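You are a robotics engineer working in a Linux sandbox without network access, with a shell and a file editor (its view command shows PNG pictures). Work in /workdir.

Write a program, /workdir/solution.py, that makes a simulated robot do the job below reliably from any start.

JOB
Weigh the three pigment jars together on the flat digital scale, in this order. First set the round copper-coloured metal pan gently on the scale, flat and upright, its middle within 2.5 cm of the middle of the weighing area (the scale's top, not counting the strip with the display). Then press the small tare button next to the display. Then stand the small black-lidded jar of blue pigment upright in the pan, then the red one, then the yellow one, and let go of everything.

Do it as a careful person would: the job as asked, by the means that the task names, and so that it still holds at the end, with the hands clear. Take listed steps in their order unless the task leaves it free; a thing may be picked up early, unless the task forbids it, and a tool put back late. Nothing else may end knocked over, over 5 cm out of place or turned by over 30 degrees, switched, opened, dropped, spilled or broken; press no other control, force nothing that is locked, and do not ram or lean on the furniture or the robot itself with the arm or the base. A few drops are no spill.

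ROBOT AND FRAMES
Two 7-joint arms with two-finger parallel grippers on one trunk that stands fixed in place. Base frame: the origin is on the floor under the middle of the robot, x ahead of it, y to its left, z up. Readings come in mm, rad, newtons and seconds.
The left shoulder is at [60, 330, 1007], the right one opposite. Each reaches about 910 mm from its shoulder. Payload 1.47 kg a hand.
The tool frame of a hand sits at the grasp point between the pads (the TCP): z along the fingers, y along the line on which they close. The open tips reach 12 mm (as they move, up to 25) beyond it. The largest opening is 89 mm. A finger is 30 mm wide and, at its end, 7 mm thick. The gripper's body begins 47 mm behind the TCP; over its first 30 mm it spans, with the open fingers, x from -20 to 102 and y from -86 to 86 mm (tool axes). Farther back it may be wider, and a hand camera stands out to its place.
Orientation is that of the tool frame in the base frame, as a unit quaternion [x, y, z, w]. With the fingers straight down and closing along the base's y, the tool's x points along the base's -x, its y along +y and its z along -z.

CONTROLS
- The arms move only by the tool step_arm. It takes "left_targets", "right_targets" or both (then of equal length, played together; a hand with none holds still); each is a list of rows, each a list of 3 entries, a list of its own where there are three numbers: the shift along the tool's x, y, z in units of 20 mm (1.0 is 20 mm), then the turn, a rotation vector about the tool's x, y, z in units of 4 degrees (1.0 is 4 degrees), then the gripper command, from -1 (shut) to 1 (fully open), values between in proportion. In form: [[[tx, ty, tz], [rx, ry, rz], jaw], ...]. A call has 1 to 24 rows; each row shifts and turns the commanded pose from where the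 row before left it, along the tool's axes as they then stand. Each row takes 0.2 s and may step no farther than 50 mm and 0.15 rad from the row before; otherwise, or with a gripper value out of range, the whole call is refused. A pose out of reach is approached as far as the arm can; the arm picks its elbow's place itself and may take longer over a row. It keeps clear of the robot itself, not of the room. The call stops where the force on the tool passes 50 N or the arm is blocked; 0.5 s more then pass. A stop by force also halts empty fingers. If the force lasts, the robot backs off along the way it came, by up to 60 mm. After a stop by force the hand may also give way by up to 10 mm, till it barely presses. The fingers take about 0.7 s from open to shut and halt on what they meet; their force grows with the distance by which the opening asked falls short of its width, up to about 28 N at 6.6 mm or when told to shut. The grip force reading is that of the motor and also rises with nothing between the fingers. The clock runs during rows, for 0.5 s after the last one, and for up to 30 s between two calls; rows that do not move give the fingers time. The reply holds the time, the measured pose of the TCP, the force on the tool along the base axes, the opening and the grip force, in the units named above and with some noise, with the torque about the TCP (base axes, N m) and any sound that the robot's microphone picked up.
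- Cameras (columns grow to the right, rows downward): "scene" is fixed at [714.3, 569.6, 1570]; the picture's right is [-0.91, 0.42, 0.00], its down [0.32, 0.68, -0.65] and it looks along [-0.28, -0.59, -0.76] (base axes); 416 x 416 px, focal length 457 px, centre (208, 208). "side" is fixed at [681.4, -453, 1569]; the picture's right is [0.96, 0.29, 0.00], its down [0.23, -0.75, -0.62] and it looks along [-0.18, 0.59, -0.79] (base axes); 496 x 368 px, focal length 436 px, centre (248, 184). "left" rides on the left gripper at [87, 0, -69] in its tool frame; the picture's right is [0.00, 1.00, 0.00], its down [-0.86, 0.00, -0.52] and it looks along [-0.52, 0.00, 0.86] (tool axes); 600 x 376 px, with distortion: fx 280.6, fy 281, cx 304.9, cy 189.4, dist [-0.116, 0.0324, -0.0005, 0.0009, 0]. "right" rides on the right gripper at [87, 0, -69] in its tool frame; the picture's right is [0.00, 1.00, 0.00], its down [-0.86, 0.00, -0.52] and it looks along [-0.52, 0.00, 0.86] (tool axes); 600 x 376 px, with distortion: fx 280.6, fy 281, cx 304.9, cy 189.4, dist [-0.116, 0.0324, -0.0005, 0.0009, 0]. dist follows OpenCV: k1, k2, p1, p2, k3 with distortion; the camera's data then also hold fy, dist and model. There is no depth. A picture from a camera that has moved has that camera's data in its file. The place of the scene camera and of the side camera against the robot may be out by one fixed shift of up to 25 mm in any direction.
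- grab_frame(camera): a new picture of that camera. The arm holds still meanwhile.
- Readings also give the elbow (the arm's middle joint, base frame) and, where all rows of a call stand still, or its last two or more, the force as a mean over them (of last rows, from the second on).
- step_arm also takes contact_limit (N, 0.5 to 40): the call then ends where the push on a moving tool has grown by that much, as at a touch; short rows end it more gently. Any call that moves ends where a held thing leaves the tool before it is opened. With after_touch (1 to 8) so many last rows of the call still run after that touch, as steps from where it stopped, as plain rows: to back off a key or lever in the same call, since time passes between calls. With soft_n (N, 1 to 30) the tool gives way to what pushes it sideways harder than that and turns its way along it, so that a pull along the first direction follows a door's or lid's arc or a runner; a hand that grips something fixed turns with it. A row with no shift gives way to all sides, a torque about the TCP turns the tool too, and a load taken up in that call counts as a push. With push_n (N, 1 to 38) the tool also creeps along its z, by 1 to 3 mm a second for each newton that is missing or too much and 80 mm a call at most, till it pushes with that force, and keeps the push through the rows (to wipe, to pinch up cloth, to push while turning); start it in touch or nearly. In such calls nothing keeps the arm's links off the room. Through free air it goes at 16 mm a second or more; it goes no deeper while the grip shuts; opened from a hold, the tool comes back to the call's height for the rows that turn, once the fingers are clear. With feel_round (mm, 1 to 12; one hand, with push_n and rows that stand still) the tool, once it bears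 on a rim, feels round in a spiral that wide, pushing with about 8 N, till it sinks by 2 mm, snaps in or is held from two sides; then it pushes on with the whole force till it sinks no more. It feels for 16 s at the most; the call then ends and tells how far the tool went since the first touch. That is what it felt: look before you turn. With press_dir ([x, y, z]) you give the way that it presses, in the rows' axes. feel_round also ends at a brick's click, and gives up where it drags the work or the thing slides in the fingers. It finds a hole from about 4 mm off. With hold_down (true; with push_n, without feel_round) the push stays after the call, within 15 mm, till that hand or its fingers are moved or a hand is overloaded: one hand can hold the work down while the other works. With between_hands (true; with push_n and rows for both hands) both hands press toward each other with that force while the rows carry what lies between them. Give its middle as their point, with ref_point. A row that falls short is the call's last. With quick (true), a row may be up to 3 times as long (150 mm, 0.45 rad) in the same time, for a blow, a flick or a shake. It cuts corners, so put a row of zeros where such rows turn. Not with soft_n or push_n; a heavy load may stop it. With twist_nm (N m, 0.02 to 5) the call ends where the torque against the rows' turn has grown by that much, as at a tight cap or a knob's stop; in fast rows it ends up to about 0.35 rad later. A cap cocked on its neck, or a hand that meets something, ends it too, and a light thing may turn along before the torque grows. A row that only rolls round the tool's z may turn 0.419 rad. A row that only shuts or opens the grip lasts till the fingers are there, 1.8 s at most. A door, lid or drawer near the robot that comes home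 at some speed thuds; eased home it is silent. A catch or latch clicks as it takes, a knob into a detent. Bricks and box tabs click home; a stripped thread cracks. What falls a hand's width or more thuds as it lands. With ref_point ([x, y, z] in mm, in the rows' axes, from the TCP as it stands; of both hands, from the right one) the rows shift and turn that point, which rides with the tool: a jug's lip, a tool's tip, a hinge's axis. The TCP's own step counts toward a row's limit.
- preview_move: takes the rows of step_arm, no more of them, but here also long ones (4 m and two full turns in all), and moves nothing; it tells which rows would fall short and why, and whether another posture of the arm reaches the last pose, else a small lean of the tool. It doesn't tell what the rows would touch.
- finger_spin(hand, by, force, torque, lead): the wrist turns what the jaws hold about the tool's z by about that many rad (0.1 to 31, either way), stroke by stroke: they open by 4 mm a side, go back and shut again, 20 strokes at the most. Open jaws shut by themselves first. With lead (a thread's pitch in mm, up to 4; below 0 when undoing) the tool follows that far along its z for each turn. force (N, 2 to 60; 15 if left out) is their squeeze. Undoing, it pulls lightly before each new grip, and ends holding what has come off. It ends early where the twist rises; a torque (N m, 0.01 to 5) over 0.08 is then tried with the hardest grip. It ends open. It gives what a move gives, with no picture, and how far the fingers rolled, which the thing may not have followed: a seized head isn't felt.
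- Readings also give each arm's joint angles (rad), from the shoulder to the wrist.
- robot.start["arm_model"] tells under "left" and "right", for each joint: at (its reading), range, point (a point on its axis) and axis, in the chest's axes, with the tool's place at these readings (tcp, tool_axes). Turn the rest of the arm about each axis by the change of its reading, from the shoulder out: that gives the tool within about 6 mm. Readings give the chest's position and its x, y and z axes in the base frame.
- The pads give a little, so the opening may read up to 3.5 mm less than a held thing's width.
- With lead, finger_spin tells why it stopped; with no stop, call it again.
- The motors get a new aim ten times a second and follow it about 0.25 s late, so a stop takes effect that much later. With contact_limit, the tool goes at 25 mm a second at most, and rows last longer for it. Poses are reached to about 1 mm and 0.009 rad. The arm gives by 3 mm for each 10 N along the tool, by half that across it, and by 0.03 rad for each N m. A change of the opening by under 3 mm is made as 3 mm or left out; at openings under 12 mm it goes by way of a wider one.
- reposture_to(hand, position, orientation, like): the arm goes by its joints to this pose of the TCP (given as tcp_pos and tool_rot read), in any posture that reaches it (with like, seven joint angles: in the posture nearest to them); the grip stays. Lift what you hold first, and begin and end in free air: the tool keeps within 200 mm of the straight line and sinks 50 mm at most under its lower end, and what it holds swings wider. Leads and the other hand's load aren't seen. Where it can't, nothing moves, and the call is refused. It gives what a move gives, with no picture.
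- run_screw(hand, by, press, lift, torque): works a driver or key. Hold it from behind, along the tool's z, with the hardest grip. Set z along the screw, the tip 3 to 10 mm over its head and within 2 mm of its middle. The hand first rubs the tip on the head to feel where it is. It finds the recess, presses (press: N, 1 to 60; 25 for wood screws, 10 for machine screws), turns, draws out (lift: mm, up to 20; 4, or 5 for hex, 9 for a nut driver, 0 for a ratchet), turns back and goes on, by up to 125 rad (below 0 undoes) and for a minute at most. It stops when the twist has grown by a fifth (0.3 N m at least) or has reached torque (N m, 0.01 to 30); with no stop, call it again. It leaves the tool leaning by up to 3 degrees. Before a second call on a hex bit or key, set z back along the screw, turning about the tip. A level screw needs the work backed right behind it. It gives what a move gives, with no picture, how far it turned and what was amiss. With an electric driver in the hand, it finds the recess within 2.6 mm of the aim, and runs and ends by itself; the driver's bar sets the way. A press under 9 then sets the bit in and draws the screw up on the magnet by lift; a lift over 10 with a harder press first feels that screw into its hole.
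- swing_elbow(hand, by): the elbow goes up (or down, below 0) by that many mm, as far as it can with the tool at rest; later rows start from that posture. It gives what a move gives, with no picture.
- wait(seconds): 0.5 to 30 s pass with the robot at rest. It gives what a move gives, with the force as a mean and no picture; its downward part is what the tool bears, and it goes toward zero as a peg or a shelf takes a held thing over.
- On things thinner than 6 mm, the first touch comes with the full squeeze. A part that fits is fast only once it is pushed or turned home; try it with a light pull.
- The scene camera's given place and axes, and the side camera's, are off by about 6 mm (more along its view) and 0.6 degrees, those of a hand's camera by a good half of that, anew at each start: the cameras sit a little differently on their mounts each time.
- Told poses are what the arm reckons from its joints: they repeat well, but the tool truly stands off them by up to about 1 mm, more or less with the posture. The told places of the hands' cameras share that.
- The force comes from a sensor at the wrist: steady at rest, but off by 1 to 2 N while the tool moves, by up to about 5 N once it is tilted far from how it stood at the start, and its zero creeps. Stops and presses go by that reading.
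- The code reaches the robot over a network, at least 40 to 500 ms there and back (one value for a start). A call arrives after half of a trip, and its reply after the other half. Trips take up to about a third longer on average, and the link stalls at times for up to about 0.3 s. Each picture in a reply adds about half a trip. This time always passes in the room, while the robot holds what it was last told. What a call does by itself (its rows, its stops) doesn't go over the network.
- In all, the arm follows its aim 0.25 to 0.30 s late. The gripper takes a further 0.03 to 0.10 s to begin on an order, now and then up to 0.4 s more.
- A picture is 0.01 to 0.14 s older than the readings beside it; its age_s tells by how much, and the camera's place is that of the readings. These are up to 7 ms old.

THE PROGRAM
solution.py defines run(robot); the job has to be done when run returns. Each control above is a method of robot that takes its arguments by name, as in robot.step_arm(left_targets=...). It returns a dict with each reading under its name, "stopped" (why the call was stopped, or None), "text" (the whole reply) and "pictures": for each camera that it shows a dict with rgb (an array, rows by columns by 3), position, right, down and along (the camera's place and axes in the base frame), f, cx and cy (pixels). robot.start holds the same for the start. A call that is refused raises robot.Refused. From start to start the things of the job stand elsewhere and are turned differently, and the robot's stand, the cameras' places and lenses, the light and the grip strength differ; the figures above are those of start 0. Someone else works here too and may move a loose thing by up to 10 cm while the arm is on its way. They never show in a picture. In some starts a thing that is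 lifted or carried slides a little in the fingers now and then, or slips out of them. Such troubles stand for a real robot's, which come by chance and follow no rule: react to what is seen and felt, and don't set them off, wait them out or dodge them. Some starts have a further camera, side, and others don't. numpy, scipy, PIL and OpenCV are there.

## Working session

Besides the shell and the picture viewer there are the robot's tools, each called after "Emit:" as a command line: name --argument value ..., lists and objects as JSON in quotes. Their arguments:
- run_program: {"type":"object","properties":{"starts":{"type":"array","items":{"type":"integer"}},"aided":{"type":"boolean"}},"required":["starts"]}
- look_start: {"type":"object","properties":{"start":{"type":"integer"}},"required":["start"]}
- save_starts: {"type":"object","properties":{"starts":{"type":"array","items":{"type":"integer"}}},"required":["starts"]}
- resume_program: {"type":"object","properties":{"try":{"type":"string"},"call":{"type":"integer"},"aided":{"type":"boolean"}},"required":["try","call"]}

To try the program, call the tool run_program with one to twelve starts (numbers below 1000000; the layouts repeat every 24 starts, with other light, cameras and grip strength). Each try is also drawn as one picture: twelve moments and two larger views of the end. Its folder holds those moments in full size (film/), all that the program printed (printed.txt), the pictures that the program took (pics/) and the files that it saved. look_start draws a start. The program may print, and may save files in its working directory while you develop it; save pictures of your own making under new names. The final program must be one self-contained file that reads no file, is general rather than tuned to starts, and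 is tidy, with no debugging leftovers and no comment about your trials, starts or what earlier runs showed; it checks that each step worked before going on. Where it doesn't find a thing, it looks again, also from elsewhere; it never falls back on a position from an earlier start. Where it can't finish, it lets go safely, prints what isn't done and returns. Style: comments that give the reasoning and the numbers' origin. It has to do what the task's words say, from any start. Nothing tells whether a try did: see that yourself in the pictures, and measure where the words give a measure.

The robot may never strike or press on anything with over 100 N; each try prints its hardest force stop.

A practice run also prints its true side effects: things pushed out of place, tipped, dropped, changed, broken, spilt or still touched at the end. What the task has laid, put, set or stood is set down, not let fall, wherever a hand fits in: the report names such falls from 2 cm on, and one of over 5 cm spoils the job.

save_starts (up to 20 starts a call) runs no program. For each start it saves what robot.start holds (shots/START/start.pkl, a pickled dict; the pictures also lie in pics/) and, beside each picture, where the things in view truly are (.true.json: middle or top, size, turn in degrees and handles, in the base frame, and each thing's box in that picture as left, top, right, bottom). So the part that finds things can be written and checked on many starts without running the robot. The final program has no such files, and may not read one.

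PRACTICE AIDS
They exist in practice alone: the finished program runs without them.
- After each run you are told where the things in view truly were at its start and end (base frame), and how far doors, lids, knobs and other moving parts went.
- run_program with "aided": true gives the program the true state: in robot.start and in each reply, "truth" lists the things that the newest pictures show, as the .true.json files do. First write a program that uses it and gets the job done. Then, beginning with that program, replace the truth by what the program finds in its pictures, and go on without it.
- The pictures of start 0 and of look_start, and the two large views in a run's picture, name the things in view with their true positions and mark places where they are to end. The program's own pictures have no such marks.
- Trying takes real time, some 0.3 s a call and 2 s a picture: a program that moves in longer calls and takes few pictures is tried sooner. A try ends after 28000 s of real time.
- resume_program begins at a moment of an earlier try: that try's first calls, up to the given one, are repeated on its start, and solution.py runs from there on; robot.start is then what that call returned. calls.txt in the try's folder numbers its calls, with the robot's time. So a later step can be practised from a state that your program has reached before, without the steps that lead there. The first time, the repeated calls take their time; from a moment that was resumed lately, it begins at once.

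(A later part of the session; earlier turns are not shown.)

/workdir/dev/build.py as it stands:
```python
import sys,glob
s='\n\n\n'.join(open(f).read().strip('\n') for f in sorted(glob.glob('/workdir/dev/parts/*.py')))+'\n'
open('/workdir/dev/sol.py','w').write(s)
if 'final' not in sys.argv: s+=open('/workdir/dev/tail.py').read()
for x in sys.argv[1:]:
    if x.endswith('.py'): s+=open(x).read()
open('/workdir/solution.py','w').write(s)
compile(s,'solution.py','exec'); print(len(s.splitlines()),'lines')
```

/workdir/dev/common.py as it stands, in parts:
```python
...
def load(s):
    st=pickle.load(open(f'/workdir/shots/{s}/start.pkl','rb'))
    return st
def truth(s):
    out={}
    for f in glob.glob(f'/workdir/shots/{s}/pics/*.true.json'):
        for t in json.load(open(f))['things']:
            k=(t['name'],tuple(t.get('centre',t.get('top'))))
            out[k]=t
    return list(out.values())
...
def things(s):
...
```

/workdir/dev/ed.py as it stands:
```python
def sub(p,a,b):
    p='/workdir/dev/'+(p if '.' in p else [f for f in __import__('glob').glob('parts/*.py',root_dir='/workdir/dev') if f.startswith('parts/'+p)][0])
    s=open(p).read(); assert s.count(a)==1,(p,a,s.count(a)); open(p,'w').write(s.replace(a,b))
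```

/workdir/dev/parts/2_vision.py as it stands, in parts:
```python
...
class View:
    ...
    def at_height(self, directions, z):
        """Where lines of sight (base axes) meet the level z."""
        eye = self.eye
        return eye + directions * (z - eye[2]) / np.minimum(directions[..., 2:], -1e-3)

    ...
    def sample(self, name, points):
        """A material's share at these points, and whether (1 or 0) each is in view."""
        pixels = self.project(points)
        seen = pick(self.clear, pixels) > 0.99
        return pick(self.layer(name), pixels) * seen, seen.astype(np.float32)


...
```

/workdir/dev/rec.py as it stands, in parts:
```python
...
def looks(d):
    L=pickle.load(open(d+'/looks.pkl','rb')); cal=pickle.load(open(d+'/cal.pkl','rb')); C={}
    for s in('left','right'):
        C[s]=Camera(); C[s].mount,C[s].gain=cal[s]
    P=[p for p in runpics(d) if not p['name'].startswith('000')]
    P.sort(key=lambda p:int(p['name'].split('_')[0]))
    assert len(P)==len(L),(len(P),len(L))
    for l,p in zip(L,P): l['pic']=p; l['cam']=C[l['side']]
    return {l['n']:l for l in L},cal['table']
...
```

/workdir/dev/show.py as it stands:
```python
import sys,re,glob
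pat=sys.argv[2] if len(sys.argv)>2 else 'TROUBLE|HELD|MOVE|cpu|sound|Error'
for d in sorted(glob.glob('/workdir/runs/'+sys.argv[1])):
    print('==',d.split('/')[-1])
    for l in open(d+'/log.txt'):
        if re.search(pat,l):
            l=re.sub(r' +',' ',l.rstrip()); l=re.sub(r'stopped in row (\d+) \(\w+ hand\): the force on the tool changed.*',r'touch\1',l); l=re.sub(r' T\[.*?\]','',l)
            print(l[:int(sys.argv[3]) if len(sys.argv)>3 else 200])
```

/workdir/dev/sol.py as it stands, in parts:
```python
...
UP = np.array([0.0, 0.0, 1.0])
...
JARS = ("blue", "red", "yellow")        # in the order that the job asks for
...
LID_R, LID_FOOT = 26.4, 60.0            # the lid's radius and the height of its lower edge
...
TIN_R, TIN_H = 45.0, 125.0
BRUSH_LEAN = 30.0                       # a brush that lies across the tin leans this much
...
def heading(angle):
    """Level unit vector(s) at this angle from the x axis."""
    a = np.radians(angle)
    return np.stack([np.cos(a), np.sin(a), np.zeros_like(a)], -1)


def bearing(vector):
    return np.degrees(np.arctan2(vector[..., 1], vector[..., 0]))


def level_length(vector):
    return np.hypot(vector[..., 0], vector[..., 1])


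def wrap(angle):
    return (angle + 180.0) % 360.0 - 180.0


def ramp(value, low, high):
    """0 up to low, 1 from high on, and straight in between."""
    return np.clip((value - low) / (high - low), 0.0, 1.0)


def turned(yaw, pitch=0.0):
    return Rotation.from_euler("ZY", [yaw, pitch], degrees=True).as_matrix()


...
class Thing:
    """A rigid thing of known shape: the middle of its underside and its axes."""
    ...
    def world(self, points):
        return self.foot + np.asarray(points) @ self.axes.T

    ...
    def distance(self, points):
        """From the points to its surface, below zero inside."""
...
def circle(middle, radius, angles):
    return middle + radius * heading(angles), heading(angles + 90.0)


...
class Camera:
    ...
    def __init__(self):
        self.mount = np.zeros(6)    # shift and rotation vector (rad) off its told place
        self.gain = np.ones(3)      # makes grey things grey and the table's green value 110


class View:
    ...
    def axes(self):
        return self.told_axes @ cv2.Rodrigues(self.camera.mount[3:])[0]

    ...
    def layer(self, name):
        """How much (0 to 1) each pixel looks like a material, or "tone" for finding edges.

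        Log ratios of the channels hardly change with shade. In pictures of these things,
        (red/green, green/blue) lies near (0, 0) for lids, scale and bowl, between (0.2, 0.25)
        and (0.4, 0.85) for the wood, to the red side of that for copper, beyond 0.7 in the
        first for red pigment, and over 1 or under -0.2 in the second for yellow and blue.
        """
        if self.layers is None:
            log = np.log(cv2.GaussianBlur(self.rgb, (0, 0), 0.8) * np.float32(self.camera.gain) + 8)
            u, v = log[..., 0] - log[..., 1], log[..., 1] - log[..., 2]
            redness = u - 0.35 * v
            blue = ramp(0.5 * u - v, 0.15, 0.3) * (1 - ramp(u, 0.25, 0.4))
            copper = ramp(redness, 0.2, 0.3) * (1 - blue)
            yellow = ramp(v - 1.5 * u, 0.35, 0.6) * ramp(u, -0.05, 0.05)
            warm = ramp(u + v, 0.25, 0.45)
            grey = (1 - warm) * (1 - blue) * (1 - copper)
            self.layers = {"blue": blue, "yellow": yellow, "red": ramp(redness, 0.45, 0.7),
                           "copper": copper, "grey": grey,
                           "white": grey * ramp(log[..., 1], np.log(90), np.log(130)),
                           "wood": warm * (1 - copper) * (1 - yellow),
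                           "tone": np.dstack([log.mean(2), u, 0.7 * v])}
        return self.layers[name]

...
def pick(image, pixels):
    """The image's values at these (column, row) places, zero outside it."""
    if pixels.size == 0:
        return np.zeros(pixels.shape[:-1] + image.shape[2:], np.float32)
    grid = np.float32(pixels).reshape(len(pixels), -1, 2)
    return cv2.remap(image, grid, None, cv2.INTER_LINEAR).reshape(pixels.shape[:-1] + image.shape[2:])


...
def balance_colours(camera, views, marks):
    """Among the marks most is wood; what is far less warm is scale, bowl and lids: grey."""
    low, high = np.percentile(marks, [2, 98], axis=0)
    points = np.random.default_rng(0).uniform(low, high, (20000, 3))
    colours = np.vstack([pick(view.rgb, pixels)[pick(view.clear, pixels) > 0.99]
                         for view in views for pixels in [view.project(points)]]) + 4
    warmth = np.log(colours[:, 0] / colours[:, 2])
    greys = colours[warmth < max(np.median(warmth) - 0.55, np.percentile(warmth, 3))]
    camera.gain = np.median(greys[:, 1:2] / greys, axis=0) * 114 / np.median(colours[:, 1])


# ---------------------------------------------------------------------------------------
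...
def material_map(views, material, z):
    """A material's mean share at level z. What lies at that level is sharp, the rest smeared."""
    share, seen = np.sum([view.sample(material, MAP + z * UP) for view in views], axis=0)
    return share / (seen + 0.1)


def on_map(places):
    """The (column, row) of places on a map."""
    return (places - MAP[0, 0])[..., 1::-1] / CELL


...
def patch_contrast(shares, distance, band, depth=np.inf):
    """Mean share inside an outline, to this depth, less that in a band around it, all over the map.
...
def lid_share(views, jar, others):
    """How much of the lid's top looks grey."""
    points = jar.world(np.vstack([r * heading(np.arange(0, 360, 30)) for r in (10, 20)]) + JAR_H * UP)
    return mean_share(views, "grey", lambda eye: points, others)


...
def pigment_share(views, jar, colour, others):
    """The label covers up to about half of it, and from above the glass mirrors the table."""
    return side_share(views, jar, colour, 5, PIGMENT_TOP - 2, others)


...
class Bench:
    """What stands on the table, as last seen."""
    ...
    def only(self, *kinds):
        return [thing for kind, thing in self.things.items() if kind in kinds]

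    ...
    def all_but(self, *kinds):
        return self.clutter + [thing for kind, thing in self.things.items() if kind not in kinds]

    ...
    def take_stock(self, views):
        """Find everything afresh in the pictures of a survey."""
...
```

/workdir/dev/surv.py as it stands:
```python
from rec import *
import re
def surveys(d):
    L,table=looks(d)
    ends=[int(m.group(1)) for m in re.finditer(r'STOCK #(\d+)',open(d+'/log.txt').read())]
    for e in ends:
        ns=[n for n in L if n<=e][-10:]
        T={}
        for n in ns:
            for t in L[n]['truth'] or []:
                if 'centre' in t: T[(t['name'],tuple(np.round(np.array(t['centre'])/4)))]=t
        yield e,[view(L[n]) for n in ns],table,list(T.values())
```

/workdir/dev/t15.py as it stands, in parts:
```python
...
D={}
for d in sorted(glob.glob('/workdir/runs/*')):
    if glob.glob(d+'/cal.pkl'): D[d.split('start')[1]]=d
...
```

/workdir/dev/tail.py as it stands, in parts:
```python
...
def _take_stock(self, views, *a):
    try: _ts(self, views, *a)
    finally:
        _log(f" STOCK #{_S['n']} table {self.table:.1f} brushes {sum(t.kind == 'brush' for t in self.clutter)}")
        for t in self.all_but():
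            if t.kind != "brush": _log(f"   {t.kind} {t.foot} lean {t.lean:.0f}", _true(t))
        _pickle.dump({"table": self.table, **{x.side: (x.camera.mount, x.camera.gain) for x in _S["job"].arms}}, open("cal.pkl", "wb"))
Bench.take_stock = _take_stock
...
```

```bash
cd /workdir/dev; cat > t16.py <<'E'
import pickle,numpy as np,cv2
from scipy.ndimage import gaussian_filter,gaussian_filter1d
R=pickle.load(open('col.pkl','rb'))
np.set_printoptions(suppress=True,precision=2,linewidth=200)
ims=[]
for name,C,gain,(sc,bw) in R:
    uv=np.log(C[:,:2]/C[:,1:]); old=-np.log(gain[:2]/gain[1:])
    H,_,_=np.histogram2d(uv[:,1],uv[:,0],bins=[110,80],range=[[-1,1.2],[-.6,1]])
    im=cv2.applyColorMap(np.uint8(np.clip(np.log1p(H)*36,0,255)),cv2.COLORMAP_VIRIDIS); im=cv2.resize(im,None,fx=1.75,fy=1.75,interpolation=0)
    f=lambda p:(int((p[0]+.6)*87.5),int((p[1]+1)*87.5))
    for p,c in((old,(0,0,255)),(sc,(255,255,255)),(bw,(255,0,255))):
        if np.isfinite(p).all(): cv2.circle(im,f(p),3,c,1)
    cv2.putText(im,name[-8:],(2,12),0,.4,(255,255,255),1); ims.append(im)
    if np.abs(old-sc).max()>.08: print(name,'old',old,'scale',sc,'bowl',bw,'wood',np.median(uv,axis=0))
while len(ims)%13: ims.append(ims[0]*0)
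cv2.imwrite('a.png',np.vstack([np.hstack(ims[i:i+13]) for i in range(0,len(ims),13)]))
W=np.array([np.median(np.log(C[:,:2]/C[:,1:]),axis=0)-g[0] for _,C,_,g in R]); print('wood-scale',W.min(0),W.max(0),np.sort(W.sum(1))[:10])
S=np.array([g[0] for *_,g in R]); print('scale',S.min(0),S.max(0))
E
python3 t16.py
```

```text
s/015_start5 old [0.08 0.12] scale [0.11 0.2 ] bowl [nan nan] wood [0.39 0.61]
s/014_start8 old [0.01 0.02] scale [0.07 0.12] bowl [0.02 0.05] wood [0.27 0.43]
/015_start12 old [0.03 0.03] scale [0.08 0.19] bowl [nan nan] wood [0.31 0.49]
/013_start17 old [ 0.   -0.01] scale [0.04 0.08] bowl [nan nan] wood [0.29 0.42]
/013_start19 old [0.06 0.07] scale [0.09 0.15] bowl [0.07 0.09] wood [0.36 0.54]
/012_start20 old [0.06 0.09] scale [0.1  0.18] bowl [0.08 0.12] wood [0.37 0.56]
016_start104 old [0.06 0.02] scale [0.12 0.16] bowl [0.07 0.06] wood [0.31 0.44]
016_start106 old [0.04 0.  ] scale [0.11 0.12] bowl [nan nan] wood [0.32 0.43]
016_start106 old [-0.11 -0.38] scale [0.04 0.02] bowl [0.04 0.04] wood [0.25 0.31]
016_start108 old [0.12 0.1 ] scale [0.16 0.19] bowl [nan nan] wood [0.41 0.55]
wood-scale [0.19 0.28] [0.38 0.54] [0.47 0.49 0.51 0.52 0.53 0.55 0.56 0.57 0.58 0.59]
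scale [-0.07 -0.01] [0.22 0.2 ]
```

View /workdir/dev/a.png

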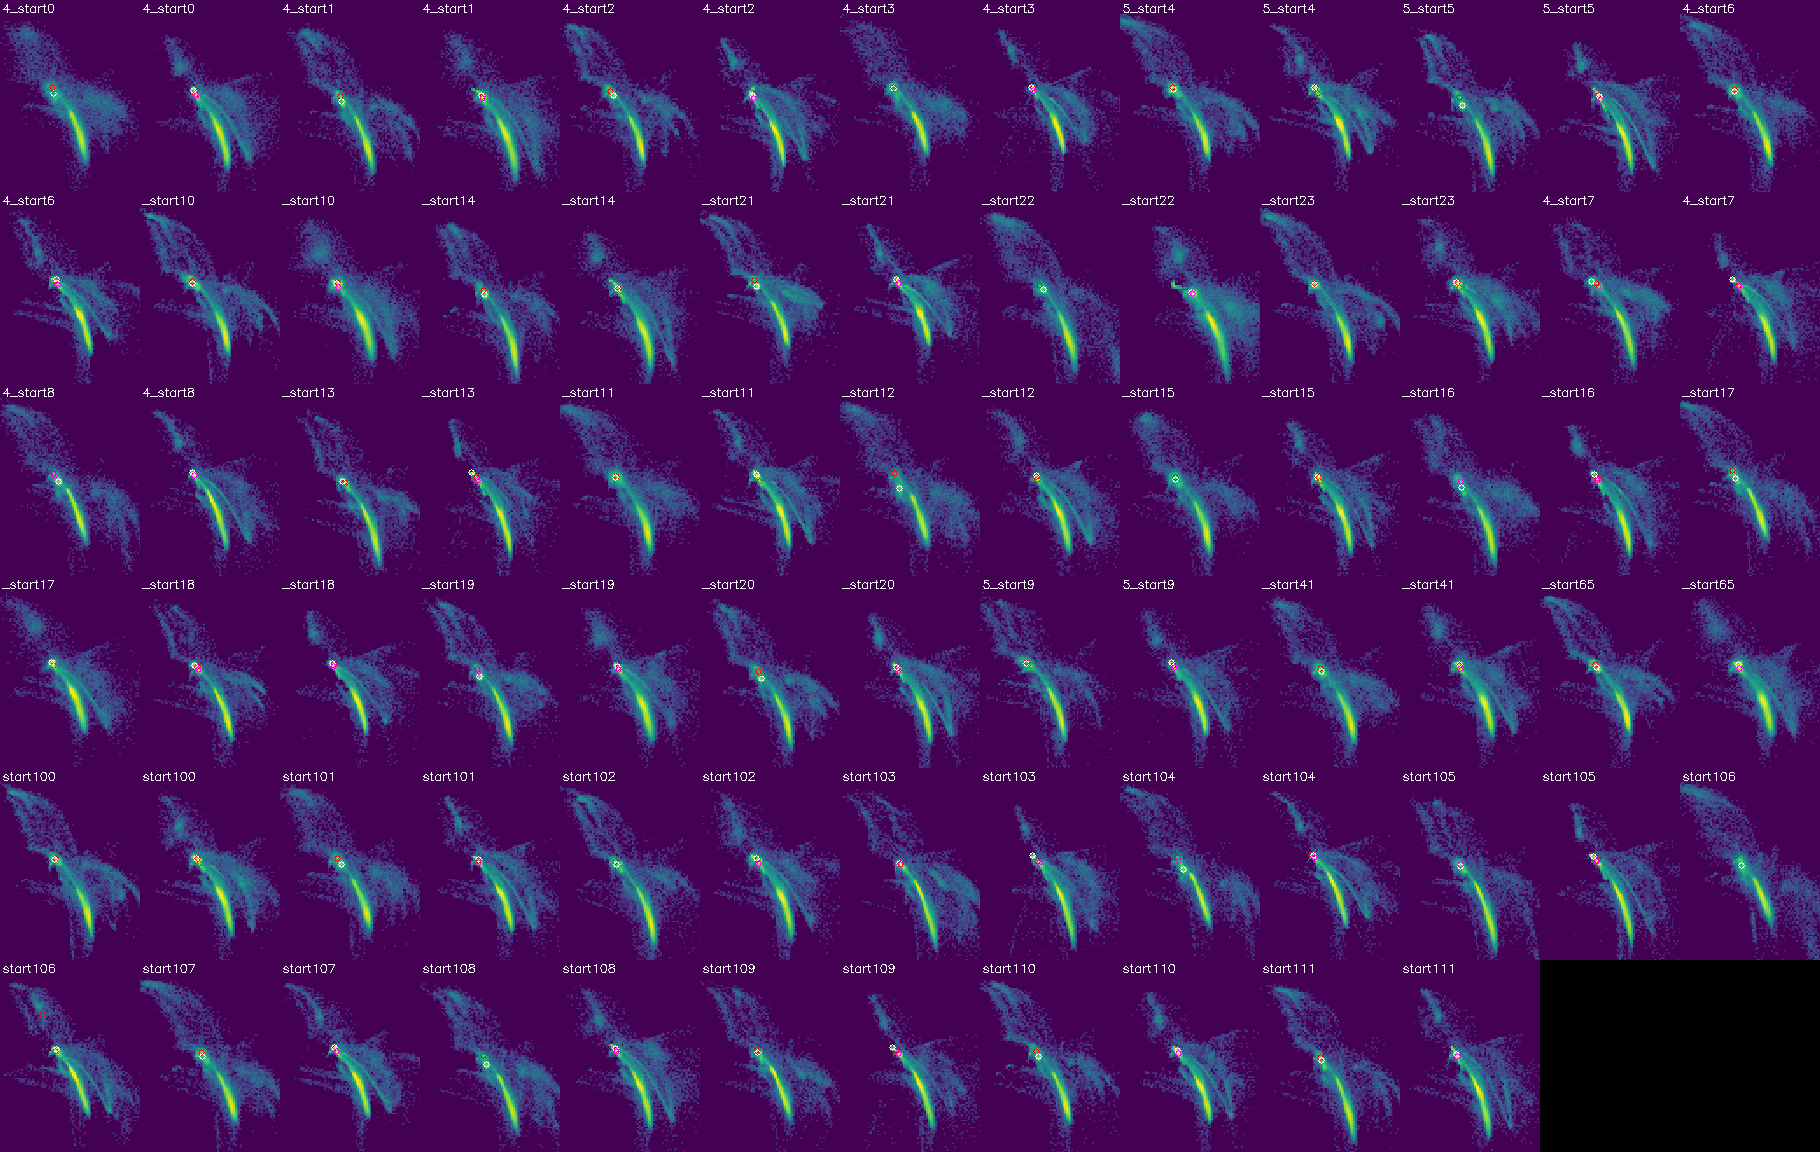

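```bash
cd /workdir/dev; cat > t16.py <<'E'
import pickle,numpy as np,cv2
R=pickle.load(open('col.pkl','rb'))
np.set_printoptions(suppress=True,precision=2,linewidth=200)
E=[];M=[]
for name,colours,gain,(sc,bw) in R:
    warmth = np.log(colours[:, 0] / colours[:, 2])
    bands=[np.abs(warmth - np.median(warmth) + cooler) < 0.1 for cooler in np.arange(0.45,1.2,0.02)]
    greys=colours[max(bands,key=np.sum)]
    n=np.array([b.sum() for b in bands]); k=n.argmax()
    far=np.abs(np.arange(len(n))-k)>10
    g=np.median(greys[:,1:2]/greys,axis=0); new=-np.log(g[:2]/g[1:]); old=-np.log(gain[:2]/gain[1:])
    E.append(np.r_[new-sc,new-old]); M.append((n[far].max()/n[k],.45+.02*k))
    if np.abs(new-old).max()>.04 or M[-1][0]>.6: print(name,'new',new,'old',old,'scale',sc,'bowl',bw,np.array(M[-1]))
E=np.array(E); print(E.min(0),E.max(0)); M=np.array(M); print(M.min(0),M.max(0))
E
python3 t16.py
```

```text
s/014_start0 new [0.02 0.06] old [-0.    0.01] scale [0.01 0.07] bowl [0.01 0.02] [0.54 0.67]
s/014_start1 new [0.11 0.15] old [0.09 0.1 ] scale [0.11 0.16] bowl [nan nan] [0.48 0.69]
s/015_start5 new [0.1  0.18] old [0.08 0.12] scale [0.11 0.2 ] bowl [nan nan] [0.53 0.75]
/012_start22 new [0.24 0.16] old [0.15 0.09] scale [0.22 0.14] bowl [0.22 0.17] [0.25 0.55]
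s/014_start8 new [0.05 0.08] old [0.01 0.02] scale [0.07 0.12] bowl [0.02 0.05] [0.09 0.59]
/015_start12 new [0.09 0.18] old [0.03 0.03] scale [0.08 0.19] bowl [nan nan] [0.47 0.55]
/015_start16 new [0.09 0.11] old [0.09 0.11] scale [0.11 0.18] bowl [0.09 0.12] [0.73 0.83]
/013_start17 new [0.02 0.04] old [ 0.   -0.01] scale [0.04 0.08] bowl [nan nan] [0.12 0.65]
/013_start19 new [0.08 0.12] old [0.06 0.07] scale [0.09 0.15] bowl [0.07 0.09] [0.5  0.73]
/012_start20 new [0.08 0.14] old [0.06 0.09] scale [0.1  0.18] bowl [0.08 0.12] [0.44 0.73]
016_start101 new [0.08 0.08] old [0.06 0.03] scale [0.1 0.1] bowl [nan nan] [0.43 0.73]
016_start104 new [0.12 0.15] old [0.06 0.02] scale [0.12 0.16] bowl [0.07 0.06] [0.48 0.49]
016_start106 new [0.1 0.1] old [0.04 0.  ] scale [0.11 0.12] bowl [nan nan] [0.16 0.55]
016_start106 new [0.05 0.03] old [-0.11 -0.38] scale [0.04 0.02] bowl [0.04 0.04] [0.07 0.47]
016_start108 new [0.15 0.17] old [0.12 0.1 ] scale [0.16 0.19] bowl [nan nan] [0.66 0.67]
016_start111 new [0.1  0.14] old [0.09 0.11] scale [0.1  0.15] bowl [nan nan] [0.63 0.75]
[-0.02 -0.07 -0.03 -0.02] [0.06 0.06 0.16 0.41]
[0.02 0.47] [0.73 0.91]
```

```bash
cd /workdir/dev; cat > t16.py <<'E'
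import pickle,numpy as np,cv2
R=pickle.load(open('col.pkl','rb'))
np.set_printoptions(suppress=True,precision=2,linewidth=200)
for w in (.1,.06):
  E=[];M=[]
  for name,colours,gain,(sc,bw) in R:
    warmth = np.log(colours[:, 0] / colours[:, 2]); cs=np.arange(0.45,1.05,0.02)
    bands=[np.abs(warmth - np.median(warmth) + cooler) < w for cooler in cs]
    greys=colours[max(bands,key=np.sum)]
    n=np.array([b.sum() for b in bands]); k=n.argmax()
    far=np.abs(np.arange(len(n))-k)>10
    g=np.median(greys[:,1:2]/greys,axis=0); new=-np.log(g[:2]/g[1:]); old=-np.log(gain[:2]/gain[1:])
    E.append(np.r_[new-sc,new-old]); M.append((n[far].max()/n[k],cs[k],cs[(n*far).argmax()]))
    if M[-1][0]>.55: print(name,'new',new,'old',old,'scale',sc,'bowl',bw,np.array(M[-1]))
  E=np.array(E); print(w,E.min(0),E.max(0)); M=np.array(M); print(M.min(0),M.max(0))
E
python3 t16.py
```

```text
/012_start14 new [0.13 0.15] old [0.12 0.13] scale [0.14 0.17] bowl [nan nan] [0.57 0.87 0.45]
s/014_start7 new [0.06 0.04] old [0.07 0.06] scale [0. 0.] bowl [0.08 0.08] [0.59 0.79 0.57]
/015_start16 new [0.09 0.11] old [0.09 0.11] scale [0.11 0.18] bowl [0.09 0.12] [0.73 0.83 0.61]
016_start103 new [0.04 0.05] old [0.06 0.06] scale [0. 0.] bowl [0.08 0.08] [0.58 0.73 0.51]
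016_start108 new [0.15 0.17] old [0.12 0.1 ] scale [0.16 0.19] bowl [nan nan] [0.66 0.67 0.45]
016_start111 new [0.1  0.14] old [0.09 0.11] scale [0.1  0.15] bowl [nan nan] [0.63 0.75 0.45]
0.1 [-0.02 -0.07 -0.03 -0.02] [0.06 0.06 0.16 0.41]
[0.01 0.47 0.45] [0.73 0.91 1.05]
/015_start16 new [0.09 0.11] old [0.09 0.11] scale [0.11 0.18] bowl [0.09 0.12] [0.7  0.83 0.61]
0.06 [-0.02 -0.07 -0.01 -0.01] [0.09 0.09 0.15 0.4 ]
[0.01 0.49 0.45] [0.7  0.93 1.05]
```

```bash
cd /workdir/dev; python3 - <<'E'
from ed import sub
sub('2','''    """Among the marks most is wood; what is far less warm is scale, bowl and lids: grey."""''','''    """Among the marks most is wood. Of the cooler tints, the scale's grey is the commonest.

    In log(red/blue), grey lies 0.5 to 0.9 under the wood, and the blue tin further down."""''')
sub('2','''    greys = colours[warmth < max(np.median(warmth) - 0.55, np.percentile(warmth, 3))]
''','''    bands = [np.abs(np.median(warmth) - warmth - cooler) < 0.06 for cooler in np.arange(0.5, 1, 0.02)]
    greys = colours[max(bands, key=np.sum)]
''')
E
python3 build.py; cat > t17.py <<'E'
import pickle,numpy as np,cv2
R=pickle.load(open('col.pkl','rb'))
np.set_printoptions(suppress=True,precision=2,linewidth=200)
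rows=[]
for k,(name,C,gain,(sc,bw)) in enumerate(R):
    L=np.log((C-4)*1.0+8); uv=np.log(C[:,:2]/C[:,1:])-sc; w=uv.sum(1); red=uv[:,0]-.35*uv[:,1]
    rows.append([k%2,np.median(w),np.percentile(w[w<-.3],30) if (w<-.3).any() else np.nan,np.median(red[red>.25]),np.median(C[:,1])])
r=np.array(rows)
for s in(0,1):
    q=r[r[:,0]==s][:,1:]; print(np.corrcoef(q.T)); print(q.min(0),q.max(0))
print(np.corrcoef(r[0::2,1],r[1::2,1]))
E
python3 t17.py
```

```text
1648 lines
[[ 1.    0.32 -0.13 -0.68]
 [ 0.32  1.   -0.33 -0.06]
 [-0.13 -0.33  1.    0.27]
 [-0.68 -0.06  0.27  1.  ]]
[ 0.49 -1.3   0.43 85.88] [  0.9   -0.73   0.54 125.69]
[[ 1.    0.65 -0.03 -0.48]
 [ 0.65  1.    0.29  0.05]
 [-0.03  0.29  1.    0.4 ]
 [-0.48  0.05  0.4   1.  ]]
[ 0.49 -0.81  0.37 85.21] [  0.88  -0.45   0.45 149.12]
[[1.   0.43]
 [0.43 1.  ]]
```

```bash
cd /workdir/dev; python3 - <<'E'
from ed import sub
sub('2','''        self.gain = np.ones(3)      # makes grey things grey and the table's green value 110
''','''        self.gain = np.ones(3)      # makes grey things grey and the table's green value 110
        self.warmth = 0.7           # the wood's log(red/blue) then
''')
sub('2','''warm = ramp(u + v, 0.25, 0.45)''','''warm = ramp((u + v) / self.camera.warmth, 0.35, 0.65)''')
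sub('2','''    camera.gain = np.median(greys[:, 1:2] / greys, axis=0) * 114 / np.median(colours[:, 1])
''','''    camera.gain = np.median(greys[:, 1:2] / greys, axis=0) * 114 / np.median(colours[:, 1])
    camera.warmth = np.median(warmth) + np.log(camera.gain[0] / camera.gain[2])
''')
sub('tail.py','(x.camera.mount, x.camera.gain)','(x.camera.mount, x.camera.gain, x.camera.warmth)')
sub('rec.py','C[s].mount,C[s].gain=cal[s]','C[s].mount,C[s].gain,C[s].warmth=(*cal[s],.7)[:3]')
E
python3 build.py; cat > bench.py <<'E'
# margins of the first survey of each recorded start
from surv import *
from multiprocessing import Pool
import sol
def one(d):
    try: e,V,table,T=next(surveys(d))
    except Exception as x: return None
    s=int(d.split('start')[1]); T=things(s); out=[]
    B=Bench(V)
    for mode in sys.argv[1:]:
        for v in V:
            v.layers=None
            if mode=='fixed': v.camera.warmth=.7
        B.things={}; B.earlier={}
        try: B.take_stock(V)
        except Trouble as x: out.append([np.nan]*8); continue
        pc=patch_contrast(material_map(V,'grey',B.table+72)**3,lambda p: level_length(p)-LID_R,12)
        J=B.only(*JARS); scr=[B['pan']]+B.clutter[:1]
        yaws=[wrap(bearing(b.axes[:,2])) for b in B.clutter if b.kind=='brush']
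        bowl=[level_length(b.foot-T['bowl']) for b in B.clutter if b.kind=='bowl']
        out.append([len(J),len(yaws),100*min(pick(pc,on_map(j.foot[None]))[0] for j in J),100*min(lid_share(V,j,scr) for j in J),100*min(pigment_share(V,j,j.kind,scr) for j in J),min(bowl+[999]),level_length(B.clutter[0].foot-T['tin']),100*V[5].camera.warmth])
    return s,out
D={}
for d in sorted(glob.glob('/workdir/runs/*')):
    if glob.glob(d+'/cal.pkl'): D[d.split('start')[1]]=d
np.set_printoptions(precision=0)
with Pool(2) as P: R=[r for r in P.map(one,list(D.values()),1) if r]
print('jars brushes disc lid pig bowl tin warmth')
for s,o in R: print(s,*[np.int32(np.nan_to_num(x,nan=-1)) for x in o])
print(np.nanmean([o for s,o in R],axis=0))
E
time python3 bench.py rel fixed
```

```text
1650 lines
jars brushes disc lid pig bowl tin warmth
0 [ 3  9 81 98 38  1  1 66] [ 3  9 81 99 38  2  1 70]
1 [ 3 10 81 99 55  2  1 65] [ 3 10 82 99 55  2  1 70]
2 [ 3  9 87 99 58  2  2 67] [ 3  9 87 99 58  2  2 70]
3 [ 3  1 83 99 54  1  0 68] [ 3  1 83 99 54  1  0 70]
4 [ 3 13 78 99 42  2  1 66] [ 3 12 78 98 42  2  1 70]
5 [ 3  9 71 99 53  2  1 67] [ 3  9 70 99 53  2  1 70]
6 [ 3  8 80 98 63  2  1 66] [ 3  8 80 98 63  2  1 70]
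10 [ 3 13 82 98 49  1  1 67] [ 3 13 81 98 49  1  1 70]
14 [ 3  8 73 98 43  2  0 75] [ 3  7 73 98 43  2  0 70]
21 [ 3  4 58 98 52  2  0 64] [ 3  5 56 98 52  2  0 70]
22 [ 3 11 74 97 43  2  1 53] [ 3 10 74 97 43  2  1 70]
23 [ 3 13 65 99 45  3  2 65] [ 3 14 66 99 45  3  2 70]
7 [ 3  1 79 97 40  2  1 72] [ 3  1 78 97 40  2  1 70]
8 [ 3  8 82 99 55  2  2 55] [ 3 10 73 99 55  2  2 70]
13 [ 3  3 82 99 42  3  0 71] [ 3  3 82 99 42  3  0 70]
11 [ 3  8 85 99 50  0  1 68] [ 3  9 83 99 50  0  1 70]
12 [ 3 11 76 99 51  1  1 66] [ 3 13 76 99 51  1  1 70]
15 [ 3  8 85 98 51  2  1 65] [ 3  8 85 98 51  2  1 70]
16 [ 3  5 85 99 45  2  0 76] [ 3  5 83 99 45  2  0 70]
17 [ 3 10 80 98 43  1  2 59] [ 3 10 80 98 43  1  2 70]
18 [ 3  3 80 99 50  3  0 69] [ 3  3 79 99 50  3  0 70]
19 [ 3  8 78 98 50  2  2 67] [ 3  8 78 98 50  2  2 70]
20 [ 3 10 79 98 57  1  1 70] [ 3 10 79 98 57  1  1 70]
9 [ 3  6 82 98 36  1  2 71] [ 3  5 82 98 36  1  2 70]
41 [ 3  8 81 98 43  1  1 69] [ 3  8 80 98 43  1  1 70]
65 [ 3 10 81 98 43  3  1 68] [ 3 10 81 98 43  3  1 70]
100 [ 3 12 81 99 44  1  1 66] [ 3 11 80 98 44  1  1 70]
101 [ 3  9 70 98 62  2  1 66] [ 3  9 70 98 62  2  1 70]
102 [ 3  8 81 99 62  2  1 70] [ 3  7 81 98 62  2  1 70]
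103 [ 3  2 70 95 43  2  2 64] [ 3  2 73 96 43  2  2 70]
104 [ 3  9 80 99 51  1  1 53] [ 3 10 69 99 51  2  1 70]
105 [ 3  6 78 98 39  1  0 68] [ 3  6 79 98 39  1  0 70]
106 [ 3 13 81 98 50  1  1 49] [ 3 10 83 99 50  1  1 70]
107 [ 3  7 83 99 46  0  1 61] [ 3  7 83 99 46  0  1 70]
108 [ 3 10 74 98 54  1  0 66] [ 3 11 74 98 54  1  0 70]
109 [ 3  2 81 99 41  1  1 57] [ 3  5 83 99 41  1  1 70]
110 [ 3 10 74 98 50  1  1 66] [ 3 10 74 98 50  1  1 70]
111 [ 3  9 86 98 53  1  2 63] [ 3  9 86 98 53  1  2 70]
[[ 3.  8. 79. 99. 49.  2.  1. 66.]
 [ 3.  8. 78. 99. 49.  2.  1. 70.]]
real	4m12.797s
user	8m11.138s
sys	0m3.231s
```

```bash
cd /workdir/dev; cat > t18.py <<'E'
from surv import *
from common import truth
for s in (0,1,3,7,10,12,21):
    T=truth(s); tin=[t for t in T if t['name']=='brush tin'][0]['centre']
    print(s,tin,[(t['name'][:5],(np.array(t['centre'])-tin).round().tolist(),t.get('size'),t.get('turn'),t.get('tilt')) for t in T if 'brush' in t['name'] and 'tin' not in t['name']])
for d in ['016_start106','016_start103','014_start3','016_start108']:
  e,V,table,T=next(surveys('/workdir/runs/'+d)); B=Bench(V); B.take_stock(V); tin=B.clutter[0]
  oth=[t for t in B.all_but() if t.kind!='brush']
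  o=[];o2=[]
  for yaw in np.arange(-180.0, 180.0, 10.0):
    brush = Thing("brush", tin.world((TIN_R - 6) * heading(yaw) + TIN_H * UP), turned(yaw, BRUSH_LEAN))
    points = brush.world(np.linspace(20, 90, 15)[:, None] * UP)
    r=np.zeros(4)
    for view in V:
        land=view.at_height(points - view.eye, B.table)
        backed = pick(B.wood, on_map(land)) > 0.5
        line=np.linspace(points,land,40)
        b2=backed&np.all([t.distance(line).min(axis=0)>3 for t in oth],axis=0)
        share, seen = view.sample("wood", points)
        r+=[share@backed,seen@backed,share@b2,seen@b2]
    o.append(f'{yaw:.0f}:{r[0]:.0f}/{r[1]:.0f},{r[2]:.0f}/{r[3]:.0f}')
  print(d,' '.join(o))
E
python3 t18.py
```

```text
0 [400.0, 283.0, 842.0] [('flat ', [9.0, -25.0, 50.0], [248.0, 11.0, 11.0], None, 60), ('round', [17.0, -16.0, 45.0], [231.0, 11.0, 11.0], None, 62), ('flat ', [-4.0, -20.0, 36.0], [212.0, 11.0, 11.0], None, 61)]
1 [350.0, 173.0, 842.0] [('flat ', [9.0, -25.0, 50.0], [248.0, 11.0, 11.0], None, 60), ('round', [17.0, -16.0, 45.0], [231.0, 11.0, 11.0], None, 62), ('flat ', [-4.0, -20.0, 36.0], [212.0, 11.0, 11.0], None, 61)]
3 [350.0, 349.0, 842.0] [('flat ', [9.0, -25.0, 50.0], [248.0, 11.0, 11.0], None, 60), ('round', [18.0, -16.0, 45.0], [231.0, 11.0, 11.0], None, 62), ('flat ', [-4.0, -20.0, 36.0], [212.0, 11.0, 11.0], None, 61)]
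7 [350.0, 389.0, 842.0] [('flat ', [9.0, -25.0, 50.0], [248.0, 11.0, 11.0], None, 60), ('round', [18.0, -16.0, 45.0], [231.0, 11.0, 11.0], None, 62), ('flat ', [-4.0, -20.0, 36.0], [212.0, 11.0, 11.0], None, 61)]
10 [367.0, 105.0, 842.0] [('flat ', [9.0, -25.0, 50.0], [248.0, 11.0, 11.0], None, 60), ('round', [18.0, -16.0, 45.0], [231.0, 11.0, 11.0], None, 62), ('flat ', [-4.0, -20.0, 36.0], [212.0, 11.0, 11.0], None, 61)]
12 [422.0, 205.0, 842.0] [('flat ', [9.0, -25.0, 50.0], [248.0, 11.0, 11.0], None, 60), ('round', [17.0, -16.0, 45.0], [231.0, 11.0, 11.0], None, 62), ('flat ', [-4.0, -20.0, 36.0], [212.0, 11.0, 11.0], None, 61)]
21 [385.0, 205.0, 842.0] [('flat ', [9.0, -25.0, 50.0], [248.0, 11.0, 11.0], None, 60), ('round', [17.0, -16.0, 45.0], [231.0, 11.0, 11.0], None, 62), ('flat ', [-4.0, -20.0, 36.0], [212.0, 11.0, 11.0], None, 61)]
016_start106 -180:7/7,7/7 -170:0/0,0/0 -160:3/3,3/3 -150:7/7,7/7 -140:14/14,13/13 -130:18/20,17/17 -120:17/21,16/16 -110:17/25,15/15 -100:8/23,8/8 -90:9/27,9/12 -80:17/28,11/13 -70:5/28,0/13 -60:7/37,6/21 -50:22/36,22/22 -40:32/41,30/30 -30:33/40,32/32 -20:31/38,31/31 -10:35/41,35/35 0:34/42,33/33 10:27/37,27/27 20:27/38,26/26 30:18/33,17/17 40:12/27,11/11 50:7/18,7/7 60:4/14,3/3 70:5/18,5/5 80:10/21,8/8 90:13/29,12/12 100:10/21,9/9 110:18/27,17/17 120:19/24,18/18 130:16/19,16/16 140:10/11,10/10 150:9/10,9/10 160:10/10,10/10 170:8/8,8/8
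016_start103 -180:4/4,4/4 -170:5/5,5/5 -160:6/6,6/6 -150:6/6,6/6 -140:9/9,9/9 -130:9/11,9/11 -120:14/16,14/16 -110:21/23,21/23 -100:28/29,28/29 -90:27/30,27/29 -80:24/30,23/26 -70:5/19,4/9 -60:9/16,5/9 -50:9/10,5/5 -40:14/21,13/13 -30:21/29,21/23 -20:19/24,18/20 -10:25/29,25/28 0:33/37,31/34 10:30/36,28/31 20:21/29,20/22 30:15/17,14/16 40:7/8,7/8 50:3/4,3/4 60:4/4,4/4 70:2/3,2/3 80:2/2,2/2 90:6/6,6/6 100:11/11,11/11 110:9/9,9/9 120:6/6,6/6 130:5/5,5/5 140:6/6,6/6 150:5/5,5/5 160:4/4,4/4 170:4/4,4/4
014_start3 -180:6/6,6/6 -170:7/7,7/7 -160:6/6,6/6 -150:8/8,8/8 -140:12/13,12/13 -130:21/21,21/21 -120:31/31,30/30 -110:42/42,41/41 -100:34/34,34/34 -90:30/36,30/36 -80:21/32,21/31 -70:2/29,2/27 -60:20/27,17/24 -50:21/21,20/20 -40:15/16,15/15 -30:21/22,20/20 -20:25/28,25/25 -10:27/29,27/27 0:28/30,27/28 10:35/37,34/35 20:34/39,32/33 30:25/33,23/24 40:15/24,15/15 50:14/14,14/14 60:12/12,12/12 70:8/8,8/8 80:6/6,6/6 90:12/16,11/11 100:13/14,13/13 110:14/16,13/13 120:14/14,13/13 130:11/11,11/11 140:9/9,9/9 150:8/8,8/8 160:7/7,7/7 170:6/6,6/6
016_start108 -180:12/16,12/12 -170:19/25,18/18 -160:21/28,20/20 -150:28/33,27/27 -140:30/32,28/28 -130:25/27,23/23 -120:13/16,12/12 -110:18/24,17/17 -100:28/32,26/26 -90:28/40,28/30 -80:18/40,16/29 -70:1/35,0/30 -60:10/37,8/34 -50:36/41,34/35 -40:37/46,35/35 -30:35/48,34/35 -20:35/43,35/35 -10:35/50,35/35 0:29/44,29/29 10:26/43,26/29 20:28/38,27/28 30:25/34,23/25 40:18/33,17/25 50:15/30,14/20 60:12/30,11/15 70:12/29,12/14 80:15/32,15/17 90:7/24,7/9 100:19/33,19/19 110:18/26,18/18 120:23/29,23/25 130:26/27,26/26 140:23/24,23/24 150:20/20,20/20 160:22/22,21/21 170:15/20,14/15
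```

```bash
cd /workdir/dev; python3 show.py '016_start109' 'TROUBLE|STOCK|MOVE|^   [spbry]|FIT|TEXT' 130 | grep -v bowl | head -70
```

```text
== 016_start109
 STOCK #24 table 779.3 brushes 6
 scale [650.1 -14.5 779.3] lean 0
 pan [294.9 34.4 779.3] lean 0
 blue [480.1 189.3 779.3] lean 0
 red [668.1 179.1 779.3] lean 0
 yellow [568.7 135. 779.3] lean 0
 MOVE pan cost 0.48 right grasp [324. -45.5 821.3 20. 0. 8. ] spot [668.1 -14.6 797.3]
 FIT pan n2 #27 sup 0.93 at [292.8 33.2 779.3] shift [-2.1 -1.2 0. ] lean 0.0
 FIT pan n2 #29 sup 0.94 at [293.1 33.5 779.3] shift [0.2 0.3 0. ] lean 0.0
 FIT pan n4 #52 sup 0.96 at [669.3 -14.5 819.3] shift [1. 0.3 0.4] lean 1.0
 FIT pan n2 #58 sup 0.81 at [666.7 -16.4 797.3] shift [-1.5 -1.8 0. ] lean 0.0
 FIT scale n3 #61 sup 0.92 at [649.9 -14. 779.3] shift [-0.3 0.5 0. ] lean 0.0
 FIT pan n2 #61 sup 0.92 at [669.3 -17.3 797.3] shift [ 2.6 -0.9 0. ] lean 0.0
 TEXT 3
 FIT scale n3 #70 sup 0.91 at [649.8 -14.8 779.3] shift [-0. -0.8 0. ] lean 0.0
 FIT pan n2 #70 sup 0.93 at [669.1 -17.6 797.3] shift [-0.2 -0.3 0. ] lean 0.0
 TEXT 1
 MOVE blue cost 1.11 right grasp [480.1 189.3 829.3 100. 0. 0. ] spot [667.1 -58.5 803.3]
 FIT blue n2 #73 sup 0.89 at [478.8 189.3 779.3] shift [-1.4 -0. 0. ] lean 0.0
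 FIT blue n2 #75 sup 0.80 at [479. 188.4 779.3] shift [ 0.3 -0.9 0. ] lean 0.0
 FIT pan n2 #82 sup 0.81 at [669. -14.4 797.3] shift [-0.2 3.2 0. ] lean 0.0
 FIT blue n2 #88 sup 0.85 at [667.1 -53.4 803.3] shift [0.1 1.9 0. ] lean 0.0
 MOVE red cost 0.66 left grasp [668.1 179.1 829.3 -30. 0. 0. ] spot [634.4 7.7 803.3]
 FIT red n2 #93 sup 0.88 at [668. 178.2 779.3] shift [-0.2 -0.9 0. ] lean 0.0
 FIT red n2 #95 sup 0.73 at [668.3 178.1 779.3] shift [ 0.3 -0.1 0. ] lean 0.0
 FIT pan n2 #101 sup 0.95 at [669.8 -16.5 797.3] shift [ 0.9 -2.1 0. ] lean 0.0
 FIT red n2 #107 sup 0.89 at [635.2 5.1 803.3] shift [-0.1 -0.4 0. ] lean 0.0
 MOVE yellow cost 1.29 right grasp [568.7 135. 829.3 20. 20. 0. ] spot [704.5 5.3 803.3]
 FIT yellow n2 #112 sup 0.92 at [567.2 134.9 779.3] shift [-1.6 -0.1 0. ] lean 0.0
 FIT yellow n2 #114 sup 0.82 at [567.5 135.2 779.3] shift [0.3 0.3 0. ] lean 0.0
 FIT pan n2 #120 sup 0.63 at [667.6 -15.8 797.3] shift [-2.3 0.7 0. ] lean 0.0
 TROUBLE the yellow jar did not meet the ground where it should
 FIT yellow n2 #131 sup 0.91 at [567.4 135.5 779.3] shift [-0.1 0.3 0. ] lean 0.0
 STOCK #154 table 779.3 brushes 5
 scale [650.1 -14.8 779.3] lean 0
 pan [669.3 -16.1 797.3] lean 0
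 blue [692.2 -34.7 803.3] lean 0
 red [634.7 6.1 803.3] lean 0
 yellow [568.8 135.4 779.3] lean 0
 TROUBLE the blue jar leaves no room in the pan
 STOCK #174 table 779.3 brushes 7
 scale [650.3 -14.9 779.3] lean 0
 pan [669.2 -16.1 797.3] lean 0
 yellow [568.9 135.4 779.3] lean 0
 red [634.9 6.1 803.3] lean 0
 blue [691. -34.5 803.3] lean 0
 MOVE pan cost 0.53 right grasp [614.5 -81.2 839.3 -40. 0. 8. ] spot [632.3 -14.7 797.3]
 FIT pan n2 #177 sup 0.82 at [668.2 -15.1 797.3] shift [-0.9 0.9 0. ] lean 0.0
 FIT pan n2 #179 sup 0.82 at [667.8 -14.4 797.3] shift [-0.4 0.8 0. ] lean 0.0
 FIT pan n4 #191 sup 0.68 at [635.6 -16.2 816.3] shift [ 1.6 -0.6 -3.8] lean 4.0
 FIT pan n2 #197 sup 0.91 at [624.8 -14.7 797.3] shift [-7.5 -0. 0. ] lean 0.0
 TROUBLE the blue jar is not to be seen
 TROUBLE the scale is not to be seen
 STOCK #219 table 779.3 brushes 3
 pan [626.9 -14.7 797.1] lean 1
 STOCK #239 table 779.3 brushes 5
 scale [649.7 -14.9 779.3] lean 0
 pan [627.4 -15.1 797.3] lean 0
 red [587.4 -16.6 803.3] lean 0
 blue [657.2 -17.8 803.3] lean 0
 yellow [568.9 135.4 779.3] lean 0
 MOVE blue cost 1.16 left grasp [657.2 -17.8 853.3 -10. 10. 0. ] spot [650.4 -49. 803.3]
 FIT blue n2 #242 sup 0.83 at [658. -19.4 803.3] shift [ 0.8 -1.6 0. ] lean 0.0
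 FIT blue n2 #244 sup 0.72 at [658.2 -19.8 803.3] shift [ 0.1 -0.4 0. ] lean 0.0
 FIT pan n2 #250 sup 0.84 at [627.3 -15.6 797.3] shift [-0.2 -0.5 0. ] lean 0.0
 FIT blue n2 #256 sup 0.82 at [650.1 -50.2 803.3] shift [-0.1 -0.7 0. ] lean 0.0
 MOVE yellow cost 0.84 right grasp [568.9 135.4 829.3 80. 10. 0. ] spot [648.4 19.5 803.3]
 FIT yellow n2 #261 sup 0.91 at [567.9 135.4 779.3] shift [-1. 0. 0.] lean 0.0
 FIT yellow n2 #263 sup 0.67 at [568.1 135.8 779.3] shift [0.2 0.3 0. ] lean 0.0
```

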